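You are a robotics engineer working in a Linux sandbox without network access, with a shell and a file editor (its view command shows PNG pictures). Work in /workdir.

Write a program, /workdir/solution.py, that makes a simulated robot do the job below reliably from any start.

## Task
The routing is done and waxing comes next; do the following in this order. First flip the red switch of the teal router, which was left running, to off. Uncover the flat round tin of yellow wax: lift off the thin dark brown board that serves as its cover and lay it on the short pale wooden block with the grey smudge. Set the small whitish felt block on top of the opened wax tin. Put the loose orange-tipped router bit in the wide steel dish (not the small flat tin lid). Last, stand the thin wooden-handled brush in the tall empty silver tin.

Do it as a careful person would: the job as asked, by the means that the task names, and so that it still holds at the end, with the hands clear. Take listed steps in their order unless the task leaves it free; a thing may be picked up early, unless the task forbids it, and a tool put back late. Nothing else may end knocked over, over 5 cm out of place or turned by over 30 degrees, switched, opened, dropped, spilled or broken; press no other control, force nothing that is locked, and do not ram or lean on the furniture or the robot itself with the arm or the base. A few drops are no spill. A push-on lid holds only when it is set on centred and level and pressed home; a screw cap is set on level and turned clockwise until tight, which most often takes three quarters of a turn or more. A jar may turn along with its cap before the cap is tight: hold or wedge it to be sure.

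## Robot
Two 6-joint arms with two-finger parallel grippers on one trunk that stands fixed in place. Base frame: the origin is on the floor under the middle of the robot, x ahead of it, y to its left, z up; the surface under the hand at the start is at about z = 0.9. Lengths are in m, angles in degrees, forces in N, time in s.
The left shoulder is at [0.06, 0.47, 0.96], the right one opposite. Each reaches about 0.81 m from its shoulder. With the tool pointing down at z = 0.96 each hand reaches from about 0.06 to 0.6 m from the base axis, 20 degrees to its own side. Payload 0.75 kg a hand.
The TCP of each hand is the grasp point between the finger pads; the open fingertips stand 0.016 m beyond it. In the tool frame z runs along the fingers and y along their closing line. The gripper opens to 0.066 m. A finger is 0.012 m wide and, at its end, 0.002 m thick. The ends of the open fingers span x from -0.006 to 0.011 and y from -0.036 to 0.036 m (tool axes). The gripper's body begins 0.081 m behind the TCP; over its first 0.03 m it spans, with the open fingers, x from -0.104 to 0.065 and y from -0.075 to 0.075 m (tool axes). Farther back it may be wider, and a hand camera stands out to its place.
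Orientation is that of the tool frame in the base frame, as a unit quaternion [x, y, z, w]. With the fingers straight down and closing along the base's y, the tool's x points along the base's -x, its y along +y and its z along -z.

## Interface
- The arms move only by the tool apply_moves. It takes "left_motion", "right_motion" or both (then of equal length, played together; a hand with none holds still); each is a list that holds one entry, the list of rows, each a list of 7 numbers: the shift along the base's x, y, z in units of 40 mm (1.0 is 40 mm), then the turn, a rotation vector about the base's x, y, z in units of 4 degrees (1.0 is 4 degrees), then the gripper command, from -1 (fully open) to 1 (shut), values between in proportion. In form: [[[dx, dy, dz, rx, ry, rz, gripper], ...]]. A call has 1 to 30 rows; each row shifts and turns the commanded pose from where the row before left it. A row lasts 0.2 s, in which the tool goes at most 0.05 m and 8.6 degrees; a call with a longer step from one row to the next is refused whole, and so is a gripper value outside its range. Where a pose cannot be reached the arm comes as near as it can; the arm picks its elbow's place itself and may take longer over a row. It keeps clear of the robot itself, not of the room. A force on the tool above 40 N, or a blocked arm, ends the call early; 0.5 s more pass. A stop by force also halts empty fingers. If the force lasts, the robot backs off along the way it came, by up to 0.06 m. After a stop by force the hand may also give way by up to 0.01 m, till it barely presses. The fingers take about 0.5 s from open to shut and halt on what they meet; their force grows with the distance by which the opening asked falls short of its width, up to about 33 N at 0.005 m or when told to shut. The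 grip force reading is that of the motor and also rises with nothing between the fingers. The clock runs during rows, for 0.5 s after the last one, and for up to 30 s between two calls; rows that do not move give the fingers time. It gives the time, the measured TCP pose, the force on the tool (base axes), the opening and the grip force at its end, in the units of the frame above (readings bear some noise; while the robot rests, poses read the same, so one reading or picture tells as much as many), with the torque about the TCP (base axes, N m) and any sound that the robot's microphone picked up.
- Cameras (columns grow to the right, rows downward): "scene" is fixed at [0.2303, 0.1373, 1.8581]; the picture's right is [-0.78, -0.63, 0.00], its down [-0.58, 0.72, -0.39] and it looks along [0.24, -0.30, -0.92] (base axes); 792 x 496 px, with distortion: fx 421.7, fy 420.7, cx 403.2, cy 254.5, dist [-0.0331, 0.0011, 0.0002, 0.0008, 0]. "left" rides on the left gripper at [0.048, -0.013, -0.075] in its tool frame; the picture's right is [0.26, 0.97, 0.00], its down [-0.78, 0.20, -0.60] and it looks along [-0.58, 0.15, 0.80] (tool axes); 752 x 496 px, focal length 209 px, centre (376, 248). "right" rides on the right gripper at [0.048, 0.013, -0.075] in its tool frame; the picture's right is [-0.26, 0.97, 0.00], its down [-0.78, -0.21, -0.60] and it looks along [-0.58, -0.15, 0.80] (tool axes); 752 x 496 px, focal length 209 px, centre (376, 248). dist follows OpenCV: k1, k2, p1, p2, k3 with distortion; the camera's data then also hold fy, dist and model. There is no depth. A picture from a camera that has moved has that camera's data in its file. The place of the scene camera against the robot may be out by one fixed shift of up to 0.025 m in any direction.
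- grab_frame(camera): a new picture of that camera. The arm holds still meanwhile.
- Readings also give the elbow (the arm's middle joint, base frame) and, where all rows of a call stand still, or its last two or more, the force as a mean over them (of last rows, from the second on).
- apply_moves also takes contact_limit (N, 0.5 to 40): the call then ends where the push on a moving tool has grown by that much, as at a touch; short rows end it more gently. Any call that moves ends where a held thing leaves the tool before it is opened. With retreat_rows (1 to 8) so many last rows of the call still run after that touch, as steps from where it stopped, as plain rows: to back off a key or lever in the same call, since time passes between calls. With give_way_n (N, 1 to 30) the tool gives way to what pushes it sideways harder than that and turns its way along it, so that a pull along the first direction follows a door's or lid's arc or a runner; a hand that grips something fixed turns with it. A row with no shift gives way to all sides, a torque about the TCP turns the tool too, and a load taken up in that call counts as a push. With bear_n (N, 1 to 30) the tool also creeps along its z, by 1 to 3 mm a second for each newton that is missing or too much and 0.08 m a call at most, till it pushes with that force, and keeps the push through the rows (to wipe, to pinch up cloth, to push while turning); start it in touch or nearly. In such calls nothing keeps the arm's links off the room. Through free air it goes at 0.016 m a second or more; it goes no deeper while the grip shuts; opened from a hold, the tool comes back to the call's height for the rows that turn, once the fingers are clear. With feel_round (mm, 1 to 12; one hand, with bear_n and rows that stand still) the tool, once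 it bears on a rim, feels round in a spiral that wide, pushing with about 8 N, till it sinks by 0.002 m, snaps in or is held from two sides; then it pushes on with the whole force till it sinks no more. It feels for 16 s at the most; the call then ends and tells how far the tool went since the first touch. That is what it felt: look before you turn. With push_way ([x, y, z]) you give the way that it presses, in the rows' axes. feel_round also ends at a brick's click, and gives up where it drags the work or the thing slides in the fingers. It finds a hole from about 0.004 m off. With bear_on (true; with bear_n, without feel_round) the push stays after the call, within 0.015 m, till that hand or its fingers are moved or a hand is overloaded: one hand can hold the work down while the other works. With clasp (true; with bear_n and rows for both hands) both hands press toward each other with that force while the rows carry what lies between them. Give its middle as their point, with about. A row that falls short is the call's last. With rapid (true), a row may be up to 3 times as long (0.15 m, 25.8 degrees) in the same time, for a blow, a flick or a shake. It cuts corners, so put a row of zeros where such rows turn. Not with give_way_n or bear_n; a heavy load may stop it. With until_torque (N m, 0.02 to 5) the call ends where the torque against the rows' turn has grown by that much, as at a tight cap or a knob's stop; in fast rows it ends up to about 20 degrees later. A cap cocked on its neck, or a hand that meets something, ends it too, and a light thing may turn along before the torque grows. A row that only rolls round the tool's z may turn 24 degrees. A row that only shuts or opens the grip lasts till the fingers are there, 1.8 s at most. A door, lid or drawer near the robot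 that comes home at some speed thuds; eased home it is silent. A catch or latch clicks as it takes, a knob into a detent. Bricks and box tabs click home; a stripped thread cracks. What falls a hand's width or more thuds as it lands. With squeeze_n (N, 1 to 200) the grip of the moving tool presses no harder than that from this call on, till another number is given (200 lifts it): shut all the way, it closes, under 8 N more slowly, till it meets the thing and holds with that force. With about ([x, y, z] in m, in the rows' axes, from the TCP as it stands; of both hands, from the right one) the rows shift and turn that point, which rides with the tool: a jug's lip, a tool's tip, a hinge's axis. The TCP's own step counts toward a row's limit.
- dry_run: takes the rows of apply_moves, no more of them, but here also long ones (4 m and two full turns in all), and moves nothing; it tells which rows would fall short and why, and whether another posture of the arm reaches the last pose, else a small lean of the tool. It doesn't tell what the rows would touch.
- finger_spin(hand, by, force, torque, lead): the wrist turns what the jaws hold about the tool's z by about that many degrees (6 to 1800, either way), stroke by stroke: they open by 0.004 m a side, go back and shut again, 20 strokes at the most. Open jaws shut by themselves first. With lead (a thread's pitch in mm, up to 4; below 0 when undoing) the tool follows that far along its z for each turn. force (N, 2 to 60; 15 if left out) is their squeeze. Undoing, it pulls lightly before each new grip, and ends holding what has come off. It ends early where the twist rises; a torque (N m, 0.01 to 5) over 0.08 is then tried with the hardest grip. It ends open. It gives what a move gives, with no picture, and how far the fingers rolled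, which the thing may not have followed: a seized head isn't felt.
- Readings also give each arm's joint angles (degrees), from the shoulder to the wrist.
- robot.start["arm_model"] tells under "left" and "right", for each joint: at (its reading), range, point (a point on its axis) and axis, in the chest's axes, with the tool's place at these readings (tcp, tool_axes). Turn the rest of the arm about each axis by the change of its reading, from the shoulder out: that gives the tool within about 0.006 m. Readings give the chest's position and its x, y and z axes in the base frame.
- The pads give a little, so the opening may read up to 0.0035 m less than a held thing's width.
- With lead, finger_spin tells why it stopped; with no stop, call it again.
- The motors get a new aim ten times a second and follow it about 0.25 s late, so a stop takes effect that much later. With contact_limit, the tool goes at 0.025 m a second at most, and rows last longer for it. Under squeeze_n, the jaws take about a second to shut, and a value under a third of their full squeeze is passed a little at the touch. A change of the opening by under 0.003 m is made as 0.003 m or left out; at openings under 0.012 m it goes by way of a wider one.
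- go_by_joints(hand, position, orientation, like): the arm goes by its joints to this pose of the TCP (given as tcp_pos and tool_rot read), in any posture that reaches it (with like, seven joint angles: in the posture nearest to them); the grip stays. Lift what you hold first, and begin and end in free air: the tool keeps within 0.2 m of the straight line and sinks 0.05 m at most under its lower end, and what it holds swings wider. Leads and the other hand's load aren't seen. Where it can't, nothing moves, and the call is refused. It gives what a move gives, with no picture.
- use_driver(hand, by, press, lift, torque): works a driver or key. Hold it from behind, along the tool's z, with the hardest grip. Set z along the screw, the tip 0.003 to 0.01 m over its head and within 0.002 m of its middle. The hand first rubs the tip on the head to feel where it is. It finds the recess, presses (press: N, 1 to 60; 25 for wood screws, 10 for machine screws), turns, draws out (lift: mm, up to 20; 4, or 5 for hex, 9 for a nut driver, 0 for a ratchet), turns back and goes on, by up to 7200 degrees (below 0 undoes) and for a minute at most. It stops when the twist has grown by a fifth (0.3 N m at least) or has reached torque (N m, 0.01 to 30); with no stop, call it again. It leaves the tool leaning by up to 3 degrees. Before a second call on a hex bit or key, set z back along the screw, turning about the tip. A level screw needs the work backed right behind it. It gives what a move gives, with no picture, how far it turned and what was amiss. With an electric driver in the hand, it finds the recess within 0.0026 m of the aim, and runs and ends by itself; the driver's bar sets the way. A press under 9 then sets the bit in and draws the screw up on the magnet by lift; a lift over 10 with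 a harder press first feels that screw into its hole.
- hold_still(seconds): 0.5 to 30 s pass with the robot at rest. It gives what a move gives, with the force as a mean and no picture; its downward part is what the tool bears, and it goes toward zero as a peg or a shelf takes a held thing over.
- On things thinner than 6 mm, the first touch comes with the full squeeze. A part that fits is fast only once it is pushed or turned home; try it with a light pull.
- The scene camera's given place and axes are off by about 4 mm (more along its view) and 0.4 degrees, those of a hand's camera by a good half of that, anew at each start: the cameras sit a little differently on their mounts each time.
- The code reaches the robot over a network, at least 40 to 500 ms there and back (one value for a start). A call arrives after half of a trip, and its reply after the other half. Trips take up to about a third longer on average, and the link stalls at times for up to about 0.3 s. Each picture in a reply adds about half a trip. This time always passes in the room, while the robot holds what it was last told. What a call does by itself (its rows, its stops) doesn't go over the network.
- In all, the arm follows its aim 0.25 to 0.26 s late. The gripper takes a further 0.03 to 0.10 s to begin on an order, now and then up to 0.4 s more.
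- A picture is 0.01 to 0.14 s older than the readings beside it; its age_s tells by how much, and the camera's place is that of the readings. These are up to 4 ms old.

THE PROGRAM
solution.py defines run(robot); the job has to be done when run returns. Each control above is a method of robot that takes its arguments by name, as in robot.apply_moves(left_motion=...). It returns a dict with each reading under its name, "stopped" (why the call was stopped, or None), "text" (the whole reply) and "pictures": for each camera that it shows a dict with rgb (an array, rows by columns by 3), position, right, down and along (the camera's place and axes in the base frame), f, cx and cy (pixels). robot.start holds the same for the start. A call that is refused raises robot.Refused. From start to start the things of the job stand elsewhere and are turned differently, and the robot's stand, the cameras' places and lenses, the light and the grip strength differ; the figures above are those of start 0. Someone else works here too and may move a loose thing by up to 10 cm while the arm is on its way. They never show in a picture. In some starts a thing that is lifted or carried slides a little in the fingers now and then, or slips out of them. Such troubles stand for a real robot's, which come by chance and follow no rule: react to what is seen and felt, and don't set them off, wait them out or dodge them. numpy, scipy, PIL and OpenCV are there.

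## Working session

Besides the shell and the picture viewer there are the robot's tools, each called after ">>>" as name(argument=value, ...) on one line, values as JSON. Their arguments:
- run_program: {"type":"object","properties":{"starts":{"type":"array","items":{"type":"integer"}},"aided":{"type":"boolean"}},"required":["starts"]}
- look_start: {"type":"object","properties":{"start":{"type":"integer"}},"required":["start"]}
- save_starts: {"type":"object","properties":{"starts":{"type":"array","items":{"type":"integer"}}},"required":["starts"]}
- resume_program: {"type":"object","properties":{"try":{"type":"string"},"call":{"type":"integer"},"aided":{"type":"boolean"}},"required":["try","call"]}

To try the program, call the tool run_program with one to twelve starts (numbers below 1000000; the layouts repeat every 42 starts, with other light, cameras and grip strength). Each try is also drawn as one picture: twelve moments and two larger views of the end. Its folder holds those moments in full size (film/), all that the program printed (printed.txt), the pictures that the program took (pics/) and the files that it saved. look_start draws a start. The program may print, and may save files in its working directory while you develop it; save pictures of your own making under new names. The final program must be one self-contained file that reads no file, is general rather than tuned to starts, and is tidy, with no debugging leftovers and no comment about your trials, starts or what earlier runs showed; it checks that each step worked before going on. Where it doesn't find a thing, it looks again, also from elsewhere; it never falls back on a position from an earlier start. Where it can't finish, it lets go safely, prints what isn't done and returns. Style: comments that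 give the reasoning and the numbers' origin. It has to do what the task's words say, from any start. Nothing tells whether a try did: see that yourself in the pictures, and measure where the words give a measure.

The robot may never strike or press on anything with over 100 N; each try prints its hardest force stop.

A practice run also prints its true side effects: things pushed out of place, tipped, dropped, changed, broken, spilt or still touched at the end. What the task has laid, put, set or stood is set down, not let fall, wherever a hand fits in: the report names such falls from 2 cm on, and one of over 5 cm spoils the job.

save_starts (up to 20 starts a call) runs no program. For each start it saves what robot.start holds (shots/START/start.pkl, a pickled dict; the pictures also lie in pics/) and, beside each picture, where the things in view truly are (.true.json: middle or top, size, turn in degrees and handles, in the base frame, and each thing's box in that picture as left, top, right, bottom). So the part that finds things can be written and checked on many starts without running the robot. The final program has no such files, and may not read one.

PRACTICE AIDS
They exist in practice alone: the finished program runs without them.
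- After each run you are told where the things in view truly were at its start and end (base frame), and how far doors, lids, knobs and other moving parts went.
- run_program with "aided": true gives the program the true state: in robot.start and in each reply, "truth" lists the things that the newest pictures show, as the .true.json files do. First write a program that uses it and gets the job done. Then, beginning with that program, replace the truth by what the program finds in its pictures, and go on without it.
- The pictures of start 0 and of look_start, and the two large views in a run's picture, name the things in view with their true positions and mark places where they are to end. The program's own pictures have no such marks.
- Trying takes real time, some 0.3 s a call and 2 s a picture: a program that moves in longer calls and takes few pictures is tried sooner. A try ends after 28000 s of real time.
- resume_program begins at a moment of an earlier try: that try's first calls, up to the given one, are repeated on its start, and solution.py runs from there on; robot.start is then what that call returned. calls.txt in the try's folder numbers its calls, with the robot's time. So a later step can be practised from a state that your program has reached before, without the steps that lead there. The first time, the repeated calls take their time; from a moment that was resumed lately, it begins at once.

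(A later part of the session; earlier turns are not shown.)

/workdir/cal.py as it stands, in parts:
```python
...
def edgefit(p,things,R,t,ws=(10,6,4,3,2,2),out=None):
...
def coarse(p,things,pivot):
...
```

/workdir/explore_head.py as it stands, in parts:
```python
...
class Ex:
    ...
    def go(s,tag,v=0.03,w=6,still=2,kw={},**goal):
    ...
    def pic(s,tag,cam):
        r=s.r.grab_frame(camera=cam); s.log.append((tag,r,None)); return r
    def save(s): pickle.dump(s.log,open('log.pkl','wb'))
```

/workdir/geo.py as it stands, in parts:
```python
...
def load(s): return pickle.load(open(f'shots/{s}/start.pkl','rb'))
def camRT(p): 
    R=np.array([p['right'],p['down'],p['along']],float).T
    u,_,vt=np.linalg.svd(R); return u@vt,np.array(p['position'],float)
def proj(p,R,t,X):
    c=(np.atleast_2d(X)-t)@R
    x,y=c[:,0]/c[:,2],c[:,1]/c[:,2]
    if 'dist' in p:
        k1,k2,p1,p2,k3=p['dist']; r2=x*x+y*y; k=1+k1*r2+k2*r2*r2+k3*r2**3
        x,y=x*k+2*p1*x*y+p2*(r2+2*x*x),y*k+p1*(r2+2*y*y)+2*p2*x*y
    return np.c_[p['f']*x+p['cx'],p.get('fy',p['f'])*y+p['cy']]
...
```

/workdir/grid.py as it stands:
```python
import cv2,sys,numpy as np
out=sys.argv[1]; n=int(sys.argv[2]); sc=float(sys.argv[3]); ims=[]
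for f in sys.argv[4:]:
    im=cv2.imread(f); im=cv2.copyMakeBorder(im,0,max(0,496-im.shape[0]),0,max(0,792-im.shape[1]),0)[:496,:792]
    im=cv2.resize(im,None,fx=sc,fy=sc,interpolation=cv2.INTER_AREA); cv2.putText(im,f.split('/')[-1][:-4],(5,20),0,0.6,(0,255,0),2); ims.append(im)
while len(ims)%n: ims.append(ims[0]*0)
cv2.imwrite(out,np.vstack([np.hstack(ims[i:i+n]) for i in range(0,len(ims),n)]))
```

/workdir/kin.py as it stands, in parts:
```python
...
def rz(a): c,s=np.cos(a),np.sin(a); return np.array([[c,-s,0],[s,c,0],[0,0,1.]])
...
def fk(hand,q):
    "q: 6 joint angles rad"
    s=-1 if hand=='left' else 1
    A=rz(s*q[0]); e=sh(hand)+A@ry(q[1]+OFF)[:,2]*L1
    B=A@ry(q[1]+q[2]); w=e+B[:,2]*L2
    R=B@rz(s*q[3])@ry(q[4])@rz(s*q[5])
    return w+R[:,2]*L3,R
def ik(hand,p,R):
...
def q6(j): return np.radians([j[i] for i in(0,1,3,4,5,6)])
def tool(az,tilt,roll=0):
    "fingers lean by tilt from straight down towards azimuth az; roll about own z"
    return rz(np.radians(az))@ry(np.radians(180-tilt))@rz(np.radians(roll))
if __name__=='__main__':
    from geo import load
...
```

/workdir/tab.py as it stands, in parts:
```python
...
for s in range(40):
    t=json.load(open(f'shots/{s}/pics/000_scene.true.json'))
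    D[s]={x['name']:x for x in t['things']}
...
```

```bash
cd /workdir
cat > ex4.py <<'E'
def gbj(e,robot,h,p,R):
    q=ik(h,np.array(p),R); print(h,p,None if q is None else np.degrees(q).round())
    r=robot.go_by_joints(hand=h,position=[float(x) for x in p],orientation=[float(x) for x in Rot.from_matrix(R).as_quat()],like=[float(x) for x in np.degrees(np.insert(q,2,0))])
    e.cmd[h]=[np.array(p),R]; e.log.append(('j',r,{h:[x.copy() for x in e.cmd[h]] for h in e.cmd})); e.pic('cal',h)
def run(robot):
    e=Ex(robot)
    e.go('park',left=([0.25,0.6,1.2],tool(30,0)),right=([0.25,-0.6,1.2],tool(-30,0)))
    e.pic('scene','scene')
    def v(h,p,*a):
        e.go('m',w=7,**{h:(np.array(p),tool(*a))}); e.pic('cal',h)
    h='right'
    gbj(e,robot,h,[0.35,-0.35,1.15],tool(20,0))
    v(h,[0.41,-0.36,1.02],20,0)
    v(h,[0.38,-0.2,1.1],40,10,60)
    v(h,[0.36,-0.08,1.1],40,10,0)
    v(h,[0.35,-0.05,1.0],30,10,0)
    v(h,[0.36,-0.05,0.97],40,15,0)
    v(h,[0.36,-0.05,1.05],10,50,0)
    v(h,[0.42,-0.05,1.06],0,55,0)
    v(h,[0.42,-0.12,1.08],40,45,0)
    v(h,[0.50,-0.2,1.08],85,45,0)
    v(h,[0.50,-0.25,1.12],50,25,0)
    v(h,[0.66,-0.25,1.05],25,50,0)
    v(h,[0.45,-0.3,1.15],25,20,0)
    v(h,[0.25,-0.6,1.2],-30,0,0)
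    h='left'
    gbj(e,robot,h,[0.35,0.3,1.15],tool(-20,0))
    v(h,[0.45,0.2,1.1],-60,10)
    v(h,[0.50,0.15,1.08],-90,30)
    v(h,[0.50,0.1,1.06],-90,40)
    v(h,[0.42,0.1,1.02],-40,30)
    v(h,[0.40,0.16,1.0],-10,10)
    v(h,[0.55,0.22,1.05],-30,30,60)
    e.save()
E
(sed '/^if __name__/,$d' kin.py; cat explore_head.py ex4.py) > solution.py
```

```text
(no output)
```

>>> run_program(starts=[2], aided=true)

```text
start 2: the program ran to its end; ended at 60 s after 44 calls; force stops 0; side effects: none; picture: runs/006_start2/film.png
truly, at the start (base frame, m): router switch middle [0.504, -0.05, 1.04], turned to 24.0 degrees (shut -24.0, open 24.0); walnut scrap middle [0.46, 0.14, 0.936], turned -90.0 degrees; maple offcut middle [0.601, 0.227, 0.91], turned -45.0 degrees; hard felt block middle [0.558, 0.068, 0.91], turned 115.0 degrees; open wax tin middle [0.46, 0.14, 0.915], turned -90.0 degrees; widest router bit middle [0.369, -0.184, 0.93], turned 14.0 degrees; steel parts dish middle [0.441, -0.319, 0.921], turned 62.0 degrees; glue brush middle [0.38, -0.046, 0.904], turned -90.0 degrees; brush tin middle [0.725, -0.216, 0.942], turned 132.0 degrees; glue-specked bar clamp trigger middle [0.379, 0.542, 0.917], turned to -0.0 degrees (shut 0.0, open 20.0); glue-specked bar clamp middle [0.366, 0.586, 0.917], turned -95.0 degrees; glue-specked bar clamp release lever middle [0.388, 0.579, 0.917], turned to -0.0 degrees (shut 0.0, open 10.0); blue-banded battery middle [0.55, -0.05, 1.099], turned -90.0 degrees; steel rule middle [0.46, 0.607, 0.921], turned -148.0 degrees; plunge router middle [0.55, -0.05, 1.005], turned -90.0 degrees; glue-specked bar clamp bar middle [0.5, 0.596, 0.917], slid to 0.1159 (shut 0.0, open 0.198)
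truly, at the end (base frame, m): router switch middle [0.504, -0.05, 1.04], turned to 24.0 degrees (shut -24.0, open 24.0); walnut scrap middle [0.46, 0.14, 0.936], turned -90.0 degrees; maple offcut middle [0.601, 0.227, 0.91], turned -45.0 degrees; hard felt block middle [0.558, 0.068, 0.91], turned 115.0 degrees; open wax tin middle [0.46, 0.14, 0.915], turned -90.0 degrees; widest router bit middle [0.369, -0.184, 0.93], turned 14.0 degrees; steel parts dish middle [0.441, -0.319, 0.921], turned 62.0 degrees; glue brush middle [0.38, -0.046, 0.904], turned -90.0 degrees; brush tin middle [0.725, -0.216, 0.942], turned 132.0 degrees; brass bench dog middle [0.635, 0.372, 0.911], turned -90.0 degrees; plunge router middle [0.55, -0.05, 1.005], turned -90.0 degrees; blue-banded battery middle [0.55, -0.05, 1.099], turned -90.0 degrees; router base middle [0.549, -0.051, 0.912], slid to -0.0 (shut 0.0, open 0.014); sanding block middle [0.77, 0.05, 0.915], turned -10.0 degrees; pale case end middle [0.8, 0.39, 0.929], turned -87.0 degrees; tape measure middle [0.875, 0.07, 0.933], turned -70.0 degrees
truly, parts that move: router switch turns from -24 (shut) to 24 (open) degrees: 24 at the start, 24 to 24 on the way, 24 at the end; glue-specked bar clamp trigger turns from 0 (shut) to 20 (open) degrees: -0 at the start, -0 to -0 on the way, -0 at the end; glue-specked bar clamp release lever turns from 0 (shut) to 10 (open) degrees: -0 at the start, -0 to -0 on the way, -0 at the end; glue-specked bar clamp bar slides from 0 (shut) to 198 (open) mm: 115.9 at the start, 115.9 to 115.9 on the way, 115.9 at the end; router base slides from 0 (shut) to 14 (open) mm: -0 at the start, -0 to -0 on the way, -0 at the end; router bit turns from 0 (shut) to 360 (open) degrees: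 81858.5 at the start, 81858.5 to 223843 on the way, 223843 at the end
 [-13.6, -12.4, -11.3] q [40.0, 5.5, 0.0, 77.3, -0.1, 88.0, 60.1] None []
m right n 9 t 14.9 real 4.6 err [-0.1 -1.9 -7.1] [-0.8  0.6 -0.2] F [-13.9, -20.1, -14.4] q [53.3, 22.5, 0.0, 52.8, -2.3, 96.0, 13.0] None []
m right n 4 t 17.1 real 3.1 err [ 0.6 -0.9 -3.1] [-0.5  0.4  0.1] F [2.4, 4.0, 6.7] q [57.1, 25.2, 0.0, 67.1, -4.6, 79.5, 27.5] None []
m right n 2 t 18.9 real 2.3 err [ -1.5   0.2 -22.5] [-2.3  1.4  0. ] F [12.3, 20.3, 2.0] q [56.2, 25.2, 0.0, 77.0, -4.5, 66.2, 17.5] None []
m right n 7 t 21.7 real 3.7 err [  1.3   3.1 -20.3] [-1.6  1.   0.1] F [5.7, 12.2, -0.5] q [69.1, 15.5, 0.0, 88.3, -49.8, 58.8, 78.8] None []
m right n 3 t 23.7 real 2.8 err [-3.4 -0.3 -9.5] [-0.7  1.1  0.7] F [-8.7, -18.3, -5.0] q [65.0, 21.8, 0.0, 77.5, -54.3, 64.4, 81.7] None []
m right n 6 t 26.2 real 3.8 err [  1.7   3.6 -20.5] [-1.7  1.8 -0. ] F [9.8, 11.2, 2.2] q [46.0, 3.1, 0.0, 96.4, -6.8, 38.4, 9.6] None []
m right n 7 t 29.0 real 3.6 err [-2.  -1.4 -8.5] [-0.6  0.9  0.1] F [-20.2, -5.0, -7.7] q [16.9, 17.5, 0.0, 75.1, 42.8, 73.5, -75.4] None []
m right n 6 t 31.6 real 3.3 err [  4.2   0.6 -23.4] [-0.9  2.6 -0. ] F [-3.6, -1.5, -9.7] q [21.7, 14.3, 0.0, 67.1, 11.9, 79.2, -28.3] None []
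m right n 6 t 34.2 real 3.8 err [ -2.6   0.9 -11.8] [-0.5  1.4  0.7] F [-14.9, -4.9, -2.5] q [18.6, 27.1, 0.0, 68.5, 8.9, 36.5, -11.8] None []
m right n 8 t 37.2 real 4.4 err [  6.    2.  -21.2] [-1.1  2.4  0.1] F [0.2, -1.4, -9.8] q [23.2, 3.9, 0.0, 73.7, 0.7, 85.2, -1.9] None []
m right n 13 t 41.2 real 6.4 err [ 1.   1.4 -5.2] [ 0.4  0.2 -0.1] F [-6.8, 6.4, -13.7] q [-34.1, -18.4, 0.0, 82.4, 0.1, 116.4, -4.0] None []
left [0.35, 0.3, 1.15] [ 30.  -2.  75.  -0. 107.  10.]
m left n 6 t 46.2 real 3.4 err [-0.4  2.  -5.9] [0.9 0.9 0.5] F [-15.8, 10.5, -8.9] q [32.8, 18.9, 0.0, 58.2, 4.2, 95.2, -26.1] None []
m left n 6 t 48.8 real 4.0 err [-0.2  0.2 -6.9] [0.8 0.8 0. ] F [-21.7, 9.9, -9.0] q [26.7, 29.5, 0.0, 49.8, 26.2, 87.4, -61.2] None []
m left n 2 t 50.6 real 2.3 err [ 0.5  1.8 -4.1] [0.7 0.3 0.2] F [0.4, 0.6, 4.4] q [28.8, 30.6, 0.0, 55.0, 34.9, 76.0, -64.1] None []
m left n 8 t 53.6 real 3.8 err [  1.3  -1.1 -22.3] [ 2.   1.7 -0.2] F [13.0, -14.3, 1.6] q [47.1, 14.5, 0.0, 87.1, -4.5, 51.2, 8.7] None []
m left n 6 t 56.2 real 3.3 err [-2.4  0.7 -4. ] [ 0.2  0.7 -0.4] F [-10.9, 10.7, -4.5] q [44.8, 14.7, 0.0, 83.4, -5.6, 74.3, 35.6] None []
m left n 12 t 60.0 real 5.8 err [-2.8  0.2 -6.6] [ 0.9  1.2 -0. ] F [-13.0, 5.8, -2.5] q [26.6, 18.6, 0.0, 72.6, 1.8, 60.2, -64.0] None []
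```

```bash
cd /workdir; python3 cal.py runs/006_start2; python3 cal2.py runs/006_start2; python3 grid.py v/g1.png 3 0.66 v/c{2,3,4,5,6,7,8,9,10,11,12,13,16,17,18,19,20,21}.png
```

```text
scene [17.2  2.1  0. ] [ 0.3 -0.4  0. ] 0.7679465776293823 599
left 6 of 7
  joint cost 5.5 [-0.5  0.5 -0.7  1.1  2.5 -1.1] [-0.1  0.6 -1.6] [4.6 1.  0.5] med resid [0.6 0.6 0.9 0.1 0.2 0.1]
  tool cost 53.8 [ 1.5  1.   0.7 -1.1  0.3  1. ] [-0.5  0.2  0.4] [-1.7  8.3  0.4] med resid [1.2 1.9 2.6 1.2 0.9 0.4]
  base cost 32.4 [ 0.5  2.  -0.6  0.3  1.8  0. ] [-0.4  0.6 -0.2] [0.3 1.7 0. ] med resid [0.5 0.7 2.2 0.4 0.4 0.5]
  jrot cost 13.4 [-0.7 -0.1 -0.1  1.1  2.6 -1.3] [-0.3  0.6 -0.4] [ 0.9  5.5 -0.4] med resid [0.5 0.7 2.2 0.1 0.1 0.1]
right 11 of 14
  joint cost 28.0 [ 0.1 -0.4  0.8 -0.2  0.   0.8] [ 3.6  0.5 -5.4] [3.1 0.5 1.8] med resid [0.9 0.5 0.9 0.1 0.3 0.1]
  tool cost 38.7 [ 0.1  0.4  0.6  1.5  0.6 -1.7] [ 0.6  0.3 -0.7] [ 0.5 -2.   1.2] med resid [0.9 0.8 1.2 0.3 0.3 0.2]
  base cost 38.8 [-0.3  0.4 -0.2  0.4 -0.5  0.5] [ 4.3  1.  -4. ] [ 0.4 -0.5  0.6] med resid [0.8 0.9 1.4 0.2 0.2 0.2]
  jrot cost 30.7 [ 0.3  0.2  0.2 -0.3  0.2  1. ] [ 4.6  0.2 -4.5] [ 1.3 -0.8  1.6] med resid [0.8 0.9 1.1 0.2 0.2 0.1]
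```

View /workdir/v/g1.png

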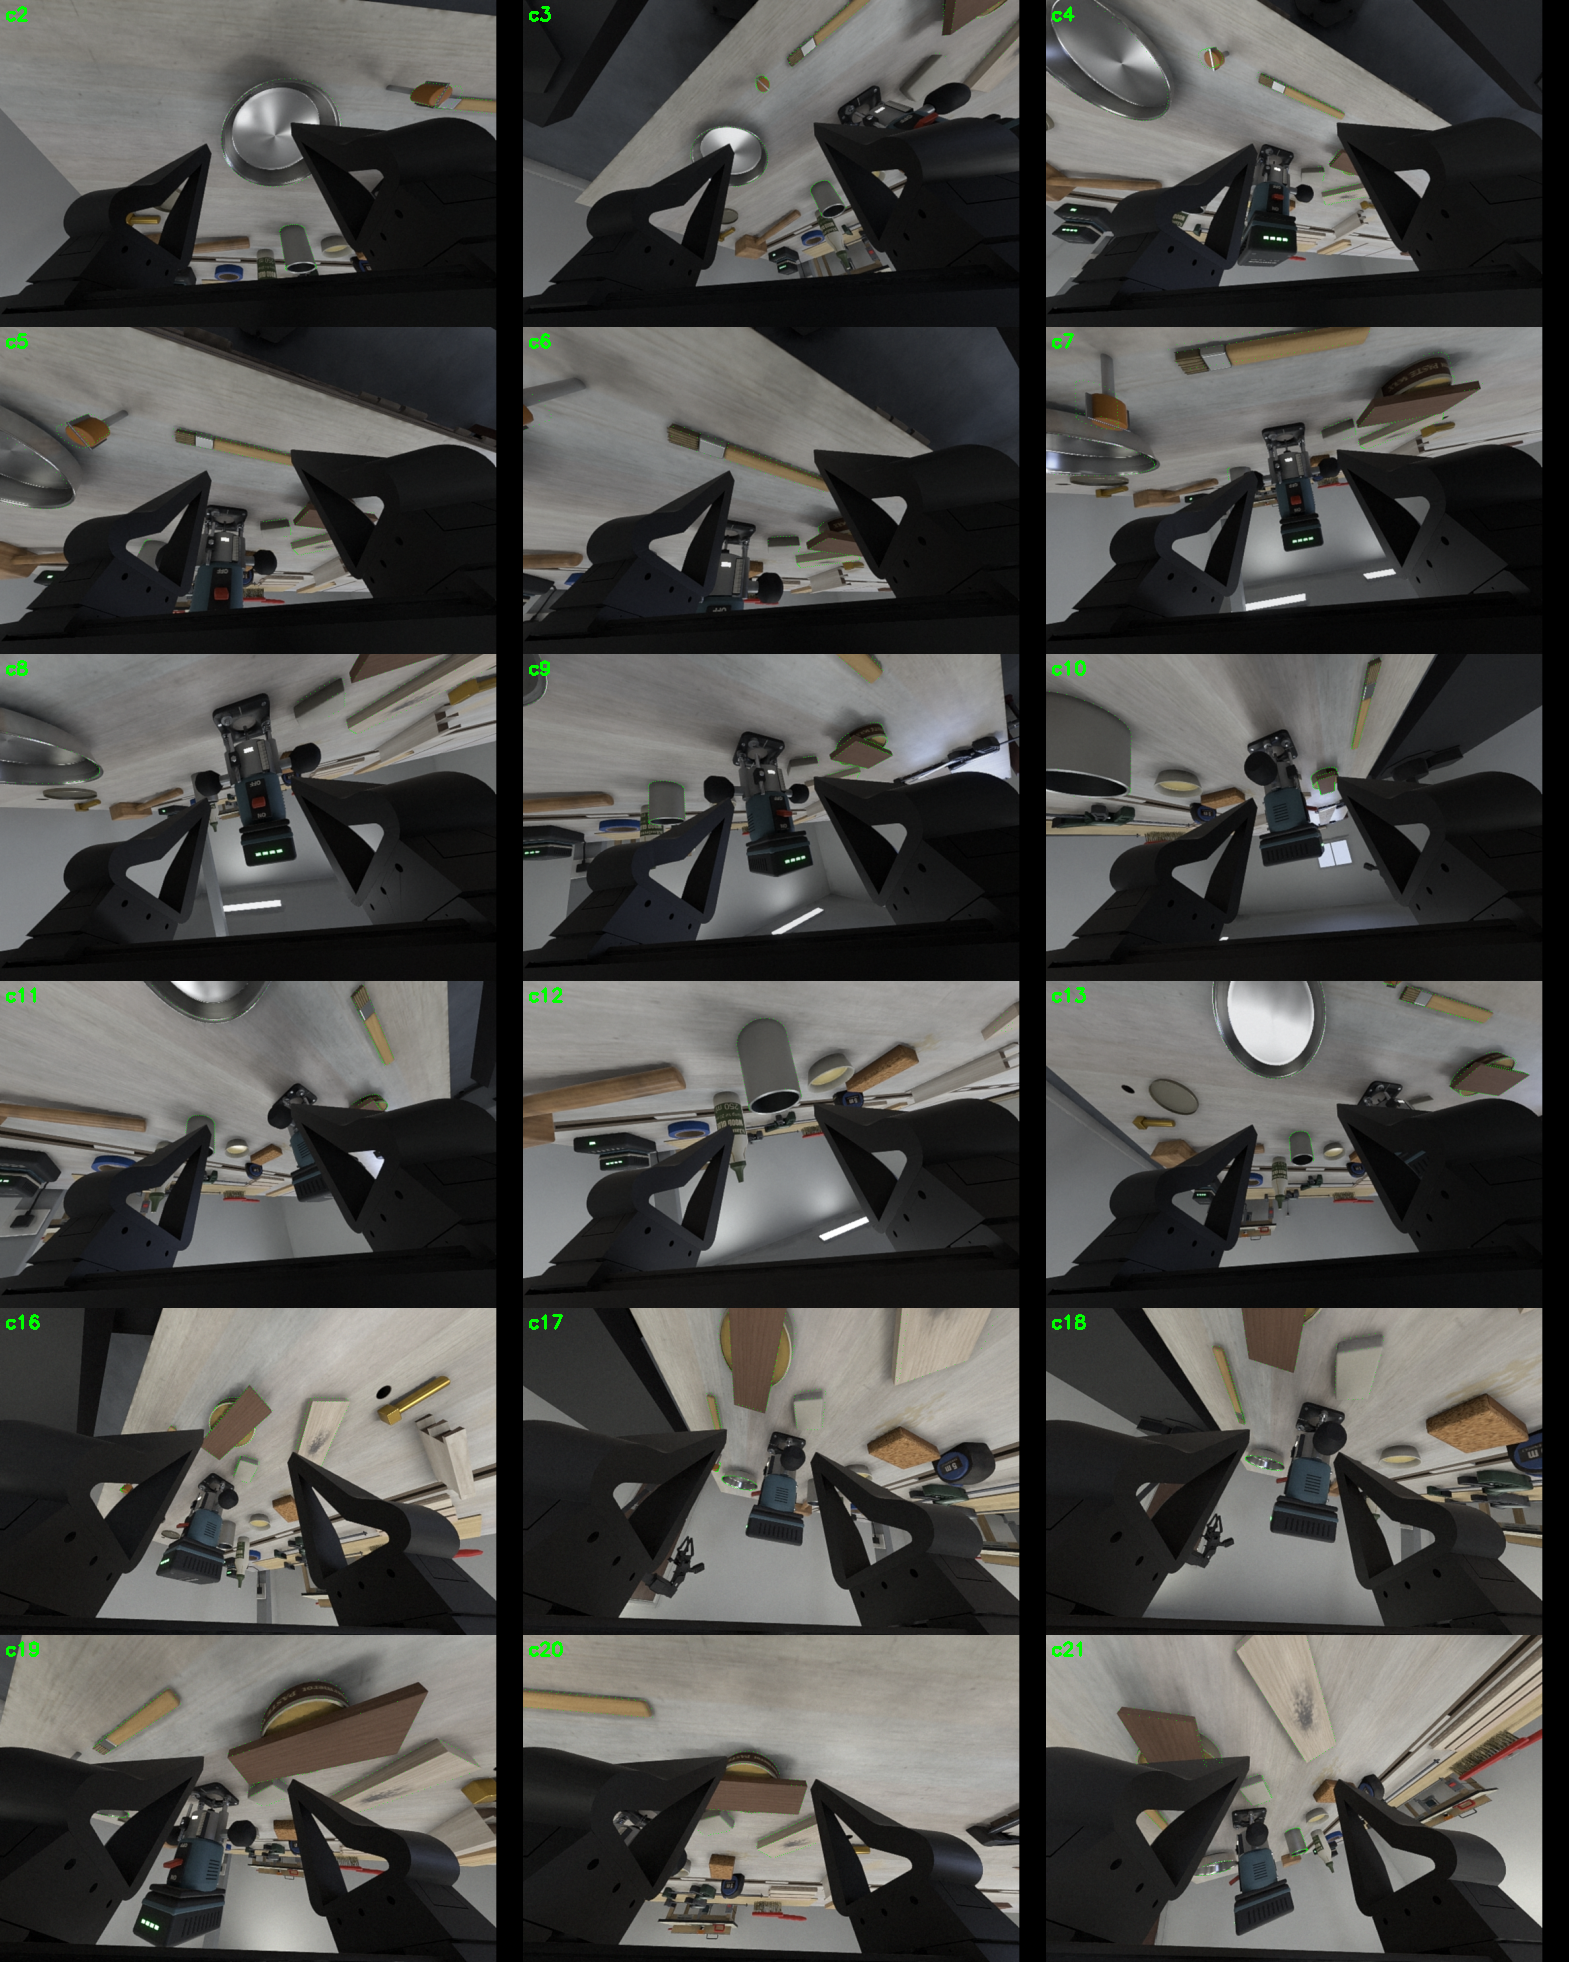

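```bash
cd /workdir; python3 - <<'E'
from geo import *
np.set_printoptions(precision=1,suppress=True,linewidth=200)
from kin import *
for s in range(0,14):
    d=load(s); o=str(s)
    for h in('left','right'):
        P,Q=fk(h,q6(d['arm_model'][h]['at'])); R,t=camRT(d['pictures'][h]); o+=f" {(t-P)@Q*1e3} {np.degrees(Rot.from_matrix(Q.T@R).as_rotvec())} {d['pictures'][h]['cx']}"
    print(o)
E
cat > rv.py <<'E'
import pickle,cv2,numpy as np,sys
from geo import *
log=pickle.load(open('runs/006_start2/log.pkl','rb')); D=pickle.load(open('runs/006_start2/cal.pkl','rb'))
pics=[list(r['pictures'].values())[0] for tag,r,c in log if tag=='cal']
def plane(i,O,U,V,ur,vr,res=0.0005,g=0.02,gam=0.55):
    p=pics[i-1]; d=D[i-1]
    a,b=np.meshgrid(np.arange(*ur,res),np.arange(vr[1],vr[0],-res)); X=np.array(O)+a[...,None]*U+b[...,None]*V
    uv=proj(p,d['R'],d['t'],X.reshape(-1,3)).reshape(*a.shape,2).astype(np.float32)-0.5
    im=cv2.remap(p['rgb'][:,:,::-1].copy(),uv[...,0],uv[...,1],cv2.INTER_CUBIC); im=(255*(im/255.)**gam).astype(np.uint8); o=im.copy()
    for k in np.arange(np.ceil(ur[0]/g),ur[1]/g): x=int(round((k*g-ur[0])/res)); cv2.line(o,(x,0),(x,2000),(0,255,0) if k else (0,0,255),1)
    for k in np.arange(np.ceil(vr[0]/g),vr[1]/g): y=int(round((vr[1]-k*g)/res)); cv2.line(o,(0,y),(2000,y),(0,255,0) if k else (0,0,255),1)
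    im=cv2.addWeighted(im,0.65,o,0.35,0); cv2.putText(im,f'{i} fr{d["fr"]:.2f} eye {np.round(d["t"]-O,2)}',(3,14),0,0.45,(255,0,0),1); return im
if __name__=='__main__':
    X,Y,Z=np.eye(3); O=[0.55,-0.05,0.9]
    a=[plane(7,O,-Y,Z,(-0.12,0.12),(-0.03,0.26)),plane(10,O,X,Z,(-0.09,0.09),(-0.03,0.26)),plane(18,O,X,Z,(-0.09,0.09),(-0.03,0.26))]
    b=[plane(8,[0.5,-0.05,0.9],-Y,Z,(-0.12,0.12),(-0.03,0.26)),plane(9,np.add(O,[0,0,0.008]),X,Y,(-0.09,0.09),(-0.145,0.145)),plane(18,np.add(O,[0,0,0.008]),X,Y,(-0.09,0.09),(-0.145,0.145))]
    cv2.imwrite('v/o.png',np.vstack([np.hstack([x[:580] for x in a]),np.hstack([x[:580] for x in b])]))
E
python3 rv.py
```

```text
0 [ 47.5 -12.4 -75.3] [-31.2 -24.1  72.3] 376.0 [ 48.2  12.  -75.7] [-25.7 -33.5 100.8] 376.0
1 [ 47.2 -12.5 -75.3] [-31.2 -24.   72.4] 376.0 [ 48.4  12.6 -76. ] [-25.7 -33.4 100.9] 376.0
2 [ 47.8 -12.6 -75.6] [-31.2 -24.   72.4] 376.0 [ 47.3  12.3 -75.6] [-25.7 -33.5 100.9] 376.0
3 [ 48.  -13.2 -75.4] [-31.2 -24.   72.5] 376.0 [ 47.1  13.  -75.8] [-25.7 -33.4 100.9] 376.0
4 [ 47.7 -13.1 -75.2] [-31.2 -24.   72.4] 376.0 [ 47.7  13.2 -75.5] [-25.7 -33.5 100.8] 376.0
5 [ 47.3 -12.9 -75.5] [-31.2 -24.   72.3] 376.0 [ 48.1  13.5 -75.8] [-25.7 -33.5 100.8] 376.0
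6 [ 47.3 -12.7 -75.3] [-31.3 -24.   72.3] 376.0 [ 48.2  12.7 -75.6] [-25.8 -33.5 100.8] 376.0
7 [ 47.7 -12.4 -75.5] [-31.1 -24.1  72.5] 376.0 [ 47.7  11.8 -75.8] [-25.7 -33.5 100.9] 376.0
8 [ 47.6 -13.1 -75.5] [-31.4 -24.1  72.4] 376.0 [ 47.3  12.8 -75.5] [-25.9 -33.5 100.9] 376.0
9 [ 48.  -12.2 -75.4] [-31.3 -24.   72.4] 376.0 [ 47.4  11.9 -75.9] [-25.8 -33.4 100.9] 376.0
10 [ 47.9 -12.7 -75.6] [-31.3 -24.   72.4] 376.0 [ 46.9  12.1 -75.6] [-25.8 -33.4 100.8] 376.0
11 [ 48.2 -12.7 -75. ] [-31.2 -24.   72.4] 376.0 [ 48.   12.1 -75.7] [-25.7 -33.4 100.8] 376.0
12 [ 47.6 -12.9 -75.3] [-31.2 -24.1  72.4] 376.0 [ 47.7  13.4 -75.9] [-25.7 -33.5 100.9] 376.0
13 [ 47.5 -12.8 -75.5] [-31.2 -23.9  72.4] 376.0 [ 48.1  13.1 -75.6] [-25.7 -33.3 100.8] 376.0
```

View /workdir/v/o.png

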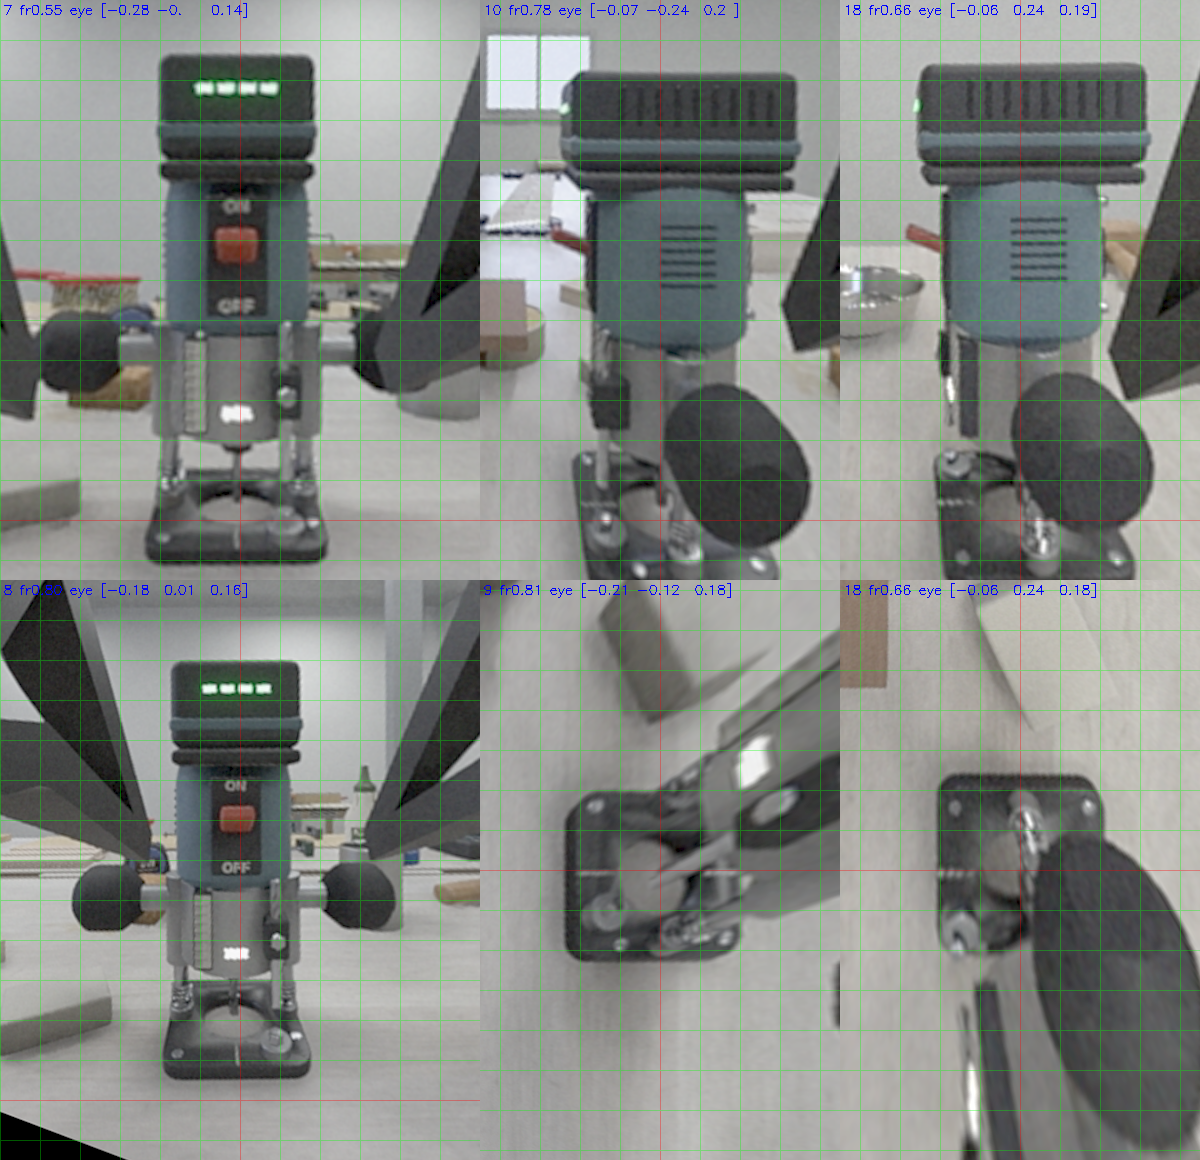

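```bash
cd /workdir
python3 - <<'E'
import pickle,cv2,numpy as np
log=pickle.load(open('runs/005_start13/log.pkl','rb'))
G=[r['pictures']['right']['rgb'] for t,r,c in log if t=='g' and c is None]
o=[]
for im in (G[3],G[1]):
    im=(255*(im[150:,:,::-1]/255.)**0.55).astype(np.uint8); im=cv2.resize(im,None,fx=2,fy=2,interpolation=cv2.INTER_CUBIC)
    for x in range(0,752,50): cv2.line(im,(2*x,0),(2*x,8),(0,0,255),1); cv2.putText(im,str(x),(2*x+2,20),0,0.4,(0,0,255),1)
    for y in range(150,496,50): cv2.putText(im,str(y),(2,2*(y-150)+4),0,0.4,(0,0,255),1)
    for x in range(0,752,50):
        for y in range(150,496,50): cv2.circle(im,(2*x,2*(y-150)),1,(0,255,0),1)
    o.append(im)
cv2.imwrite('v/o.png',np.vstack(o))
E
```

```text
(no output)
```

View /workdir/v/o.png

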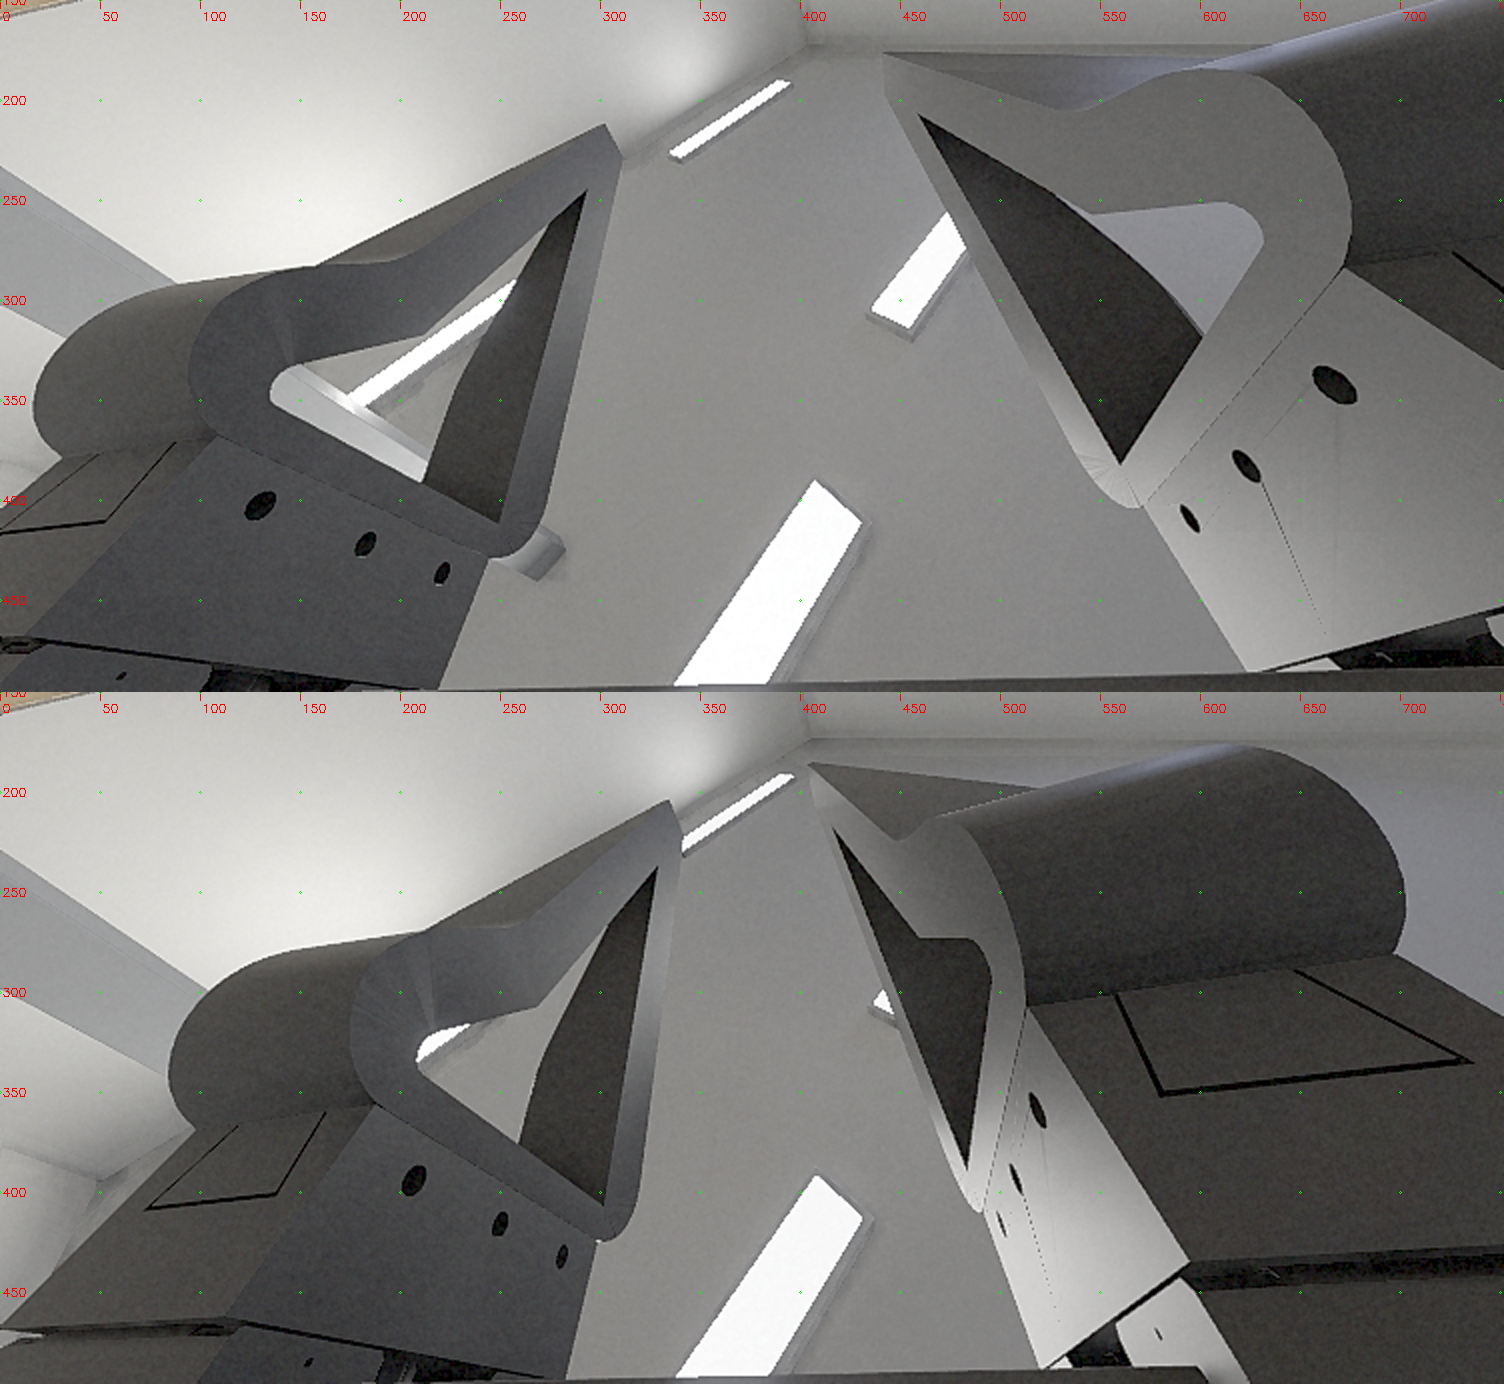

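```bash
cd /workdir; cat > colst.py <<'E'
import pickle,cv2,numpy as np
from geo import *
from kin import *
import cal
np.set_printoptions(precision=2,suppress=True,linewidth=200)
def lab(rgb):
    g=np.log(rgb+6.0); return np.stack([g.mean(-1),g[...,0]-g[...,1],g[...,1]-g[...,2]],-1)
def samp(p,R,t,X):
    uv=proj(p,R,t,X)-0.5; H,W=p['rgb'].shape[:2]; ok=((X-t)@R[:,2]>0.03)&(uv[:,0]>1)&(uv[:,0]<W-2)&(uv[:,1]>1)&(uv[:,1]<H-2)
    uv=uv[ok].round().astype(int); return p['b'][uv[:,1],uv[:,0]]
def rect(x0,x1,w,z): return np.array([[a,b,z] for a in np.linspace(x0,x1,7) for b in np.linspace(-w,w,3)])
PATCH={'walnut':('walnut scrap',rect(-.06,.06,.018,.006)),'maple':('maple offcut',np.r_[rect(-.07,-.04,.02,.01),rect(.04,.07,.02,.01)]),'smudge':('maple offcut',rect(-.012,.012,.006,.01)),
'felt':('hard felt block',rect(-.025,.025,.015,.01)),'handle':('glue brush',rect(-.075,.03,.002,.004)),'ferrule':('glue brush',rect(.05,.058,.002,.004)),'bristle':('glue brush',rect(.07,.08,.002,.003)),
'orange':('widest router bit',rect(-.004,.004,.005,.03)),'wax':('open wax tin',np.r_[rect(-.01,.01,0,.012)+[0,.032,0],rect(-.01,.01,0,.012)-[0,.032,0]]),
'dish':('steel parts dish',rect(-.05,.05,.04,.02)),'tin':('brush tin',rect(-.02,.02,.02,.04)),'batt':('blue-banded battery',rect(-.025,.025,.04,.023))}
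def stats(p,R,t,things,out):
    p['b']=lab(cv2.GaussianBlur(p['rgb'].astype(np.float32),(0,0),0.8)); T={x['name']:x for x in things}
    for k,(n,P) in PATCH.items():
        if n not in T: continue
        x=T[n]; X=P@rz(np.radians(x['yaw'])).T+x['centre']; c=samp(p,R,t,X)
        a,b=np.meshgrid(np.linspace(-.13,.13,25),np.linspace(-.13,.13,25)); B=samp(p,R,t,np.c_[a.ravel()+x['centre'][0],b.ravel()+x['centre'][1],0*a.ravel()+.9])
        if len(c)<len(X) or len(B)<100: continue
        B=B[B[:,0]>np.percentile(B[:,0],80)-0.35]; v=np.median(c,0)-np.median(B,0)
        if v[0]<-1.0 and k not in('batt','tin','dish','walnut') or v[0]<-1.3 and k=='walnut': continue
        out.setdefault(k,[]).append(v)
        out.setdefault('table iqr',[]).append(np.percentile(B,84,axis=0)/2-np.percentile(B,16,axis=0)/2)
S={};Hn={}
for s in range(40):
    p=load(s)['pictures']['scene']; th=json.load(open(f'shots/{s}/pics/000_scene.true.json'))['things']
    R,t=cal.coarse(p,th,0); R,t,fr,n,C=cal.edgefit(p,th,R,t,ws=(4,3,2,2)); stats(p,R,t,th,S)
for run in('runs/005_start13','runs/006_start2'):
    log=pickle.load(open(run+'/log.pkl','rb')); D=pickle.load(open(run+'/cal.pkl','rb'))
    for p,d in zip([list(r['pictures'].values())[0] for tag,r,c in log if tag=='cal'],D): stats(p,d['R'],d['t'],log[0][1]['truth'],Hn)
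for k in S:
    for nm,O in(('scene',S),('hand',Hn)):
        v=np.array(O[k]); print(k,nm,len(v),'med',np.median(v,0),'p5',np.percentile(v,5,axis=0),'p95',np.percentile(v,95,axis=0))
E
python3 colst.py
python3 - <<'E'
import sys; sys.path.insert(0,'/workdir')
from rv import *
X,Y,Z=np.eye(3)
a=plane(6,[0.38,-0.046,0.908],-Y,X,(-0.1,0.1),(-0.02,0.02),0.00025,0.01,0.7); b=plane(4,[0.38,-0.046,0.908],-Y,X,(-0.1,0.1),(-0.02,0.02),0.00025,0.01,0.7)
c=plane(7,[0.369,-0.184,0.9],X*0.5+Y*-0.866*0+X*0.5,Z,(-0.03,0.03),(-0.01,0.07),0.00025,0.01,0.7)
d=plane(2,[0.441,-0.319,0.903],X,Y,(-0.09,0.09),(-0.08,0.08),0.0005,0.01,0.7)
e=plane(17,[0.46,0.14,0.93],X,Y,(-0.05,0.05),(-0.08,0.08),0.0005,0.01,0.7)
cv2.imwrite('/workdir/v/o.png',np.vstack([a[:160,:800],b[:160,:800],np.hstack([c[:320,:240],d[:320,:360],e[:320,:200]])]))
E
```

```text
walnut scene 40 med [-0.62  0.19  0.12] p5 [-0.64  0.19  0.12] p95 [-0.59  0.2   0.13]
walnut hand 35 med [-0.57  0.18  0.11] p5 [-0.74  0.    0.01] p95 [-0.42  0.19  0.13]
table iqr scene 470 med [0.08 0.01 0.02] p5 [0.05 0.01 0.01] p95 [0.12 0.02 0.02]
table iqr hand 425 med [0.1  0.02 0.02] p5 [0.06 0.01 0.01] p95 [0.23 0.02 0.03]
maple scene 40 med [0.01 0.03 0.05] p5 [-0.02  0.03  0.04] p95 [0.03 0.04 0.05]
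maple hand 33 med [0.01 0.03 0.03] p5 [-0.86 -0.01  0.  ] p95 [0.04 0.03 0.04]
smudge scene 40 med [-0.34  0.01  0.  ] p5 [-0.37  0.01 -0.01] p95 [-0.32  0.02  0.01]
smudge hand 34 med [-0.33  0.01 -0.  ] p5 [-0.98 -0.24 -0.1 ] p95 [-0.21  0.02  0.01]
felt scene 40 med [-0.08 -0.    0.04] p5 [-0.23 -0.    0.03] p95 [-0.    0.    0.04]
felt hand 30 med [-0.02 -0.    0.03] p5 [-0.4  -0.01  0.01] p95 [0.03 0.01 0.04]
handle scene 40 med [-0.15  0.15  0.3 ] p5 [-0.29  0.13  0.28] p95 [-0.12  0.16  0.31]
handle hand 38 med [-0.23  0.14  0.31] p5 [-0.62 -0.   -0.01] p95 [-0.1   0.16  0.33]
ferrule scene 37 med [ 0.   -0.03 -0.01] p5 [-0.22 -0.03 -0.02] p95 [ 0.33 -0.02  0.  ]
ferrule hand 37 med [ 0.01 -0.03 -0.01] p5 [-0.46 -0.04 -0.03] p95 [ 0.32 -0.01  0.01]
bristle scene 35 med [-0.52  0.09  0.24] p5 [-0.71  0.08  0.2 ] p95 [-0.47  0.11  0.25]
bristle hand 37 med [-0.49  0.09  0.22] p5 [-0.55  0.06  0.15] p95 [-0.37  0.1   0.27]
orange scene 40 med [-0.34  0.24  0.24] p5 [-0.46  0.2   0.18] p95 [-0.26  0.3   0.35]
orange hand 27 med [-0.42  0.3   0.33] p5 [-0.53  0.02 -0.02] p95 [0.04 0.33 0.45]
wax scene 40 med [-0.42  0.13  0.42] p5 [-0.45  0.13  0.4 ] p95 [-0.37  0.14  0.45]
wax hand 34 med [-0.39  0.13  0.32] p5 [-0.7   0.03  0.07] p95 [-0.26  0.17  0.46]
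dish scene 40 med [ 0.08 -0.02 -0.01] p5 [-0.59 -0.03 -0.03] p95 [ 0.52 -0.01 -0.  ]
dish hand 28 med [-0.38 -0.01 -0.01] p5 [-1.08 -0.03 -0.03] p95 [ 0.08 -0.01 -0.  ]
tin scene 40 med [-0.91 -0.04 -0.02] p5 [-1.2  -0.05 -0.02] p95 [-0.47 -0.03 -0.01]
tin hand 48 med [-1.49 -0.04 -0.03] p5 [-1.96 -0.11 -0.13] p95 [-0.13  0.    0.  ]
batt scene 38 med [-0.88 -0.04 -0.05] p5 [-0.93 -0.05 -0.05] p95 [-0.82 -0.04 -0.04]
batt hand 44 med [-1.26 -0.04 -0.03] p5 [-2.   -0.05 -0.06] p95 [-0.61 -0.01  0.02]
```

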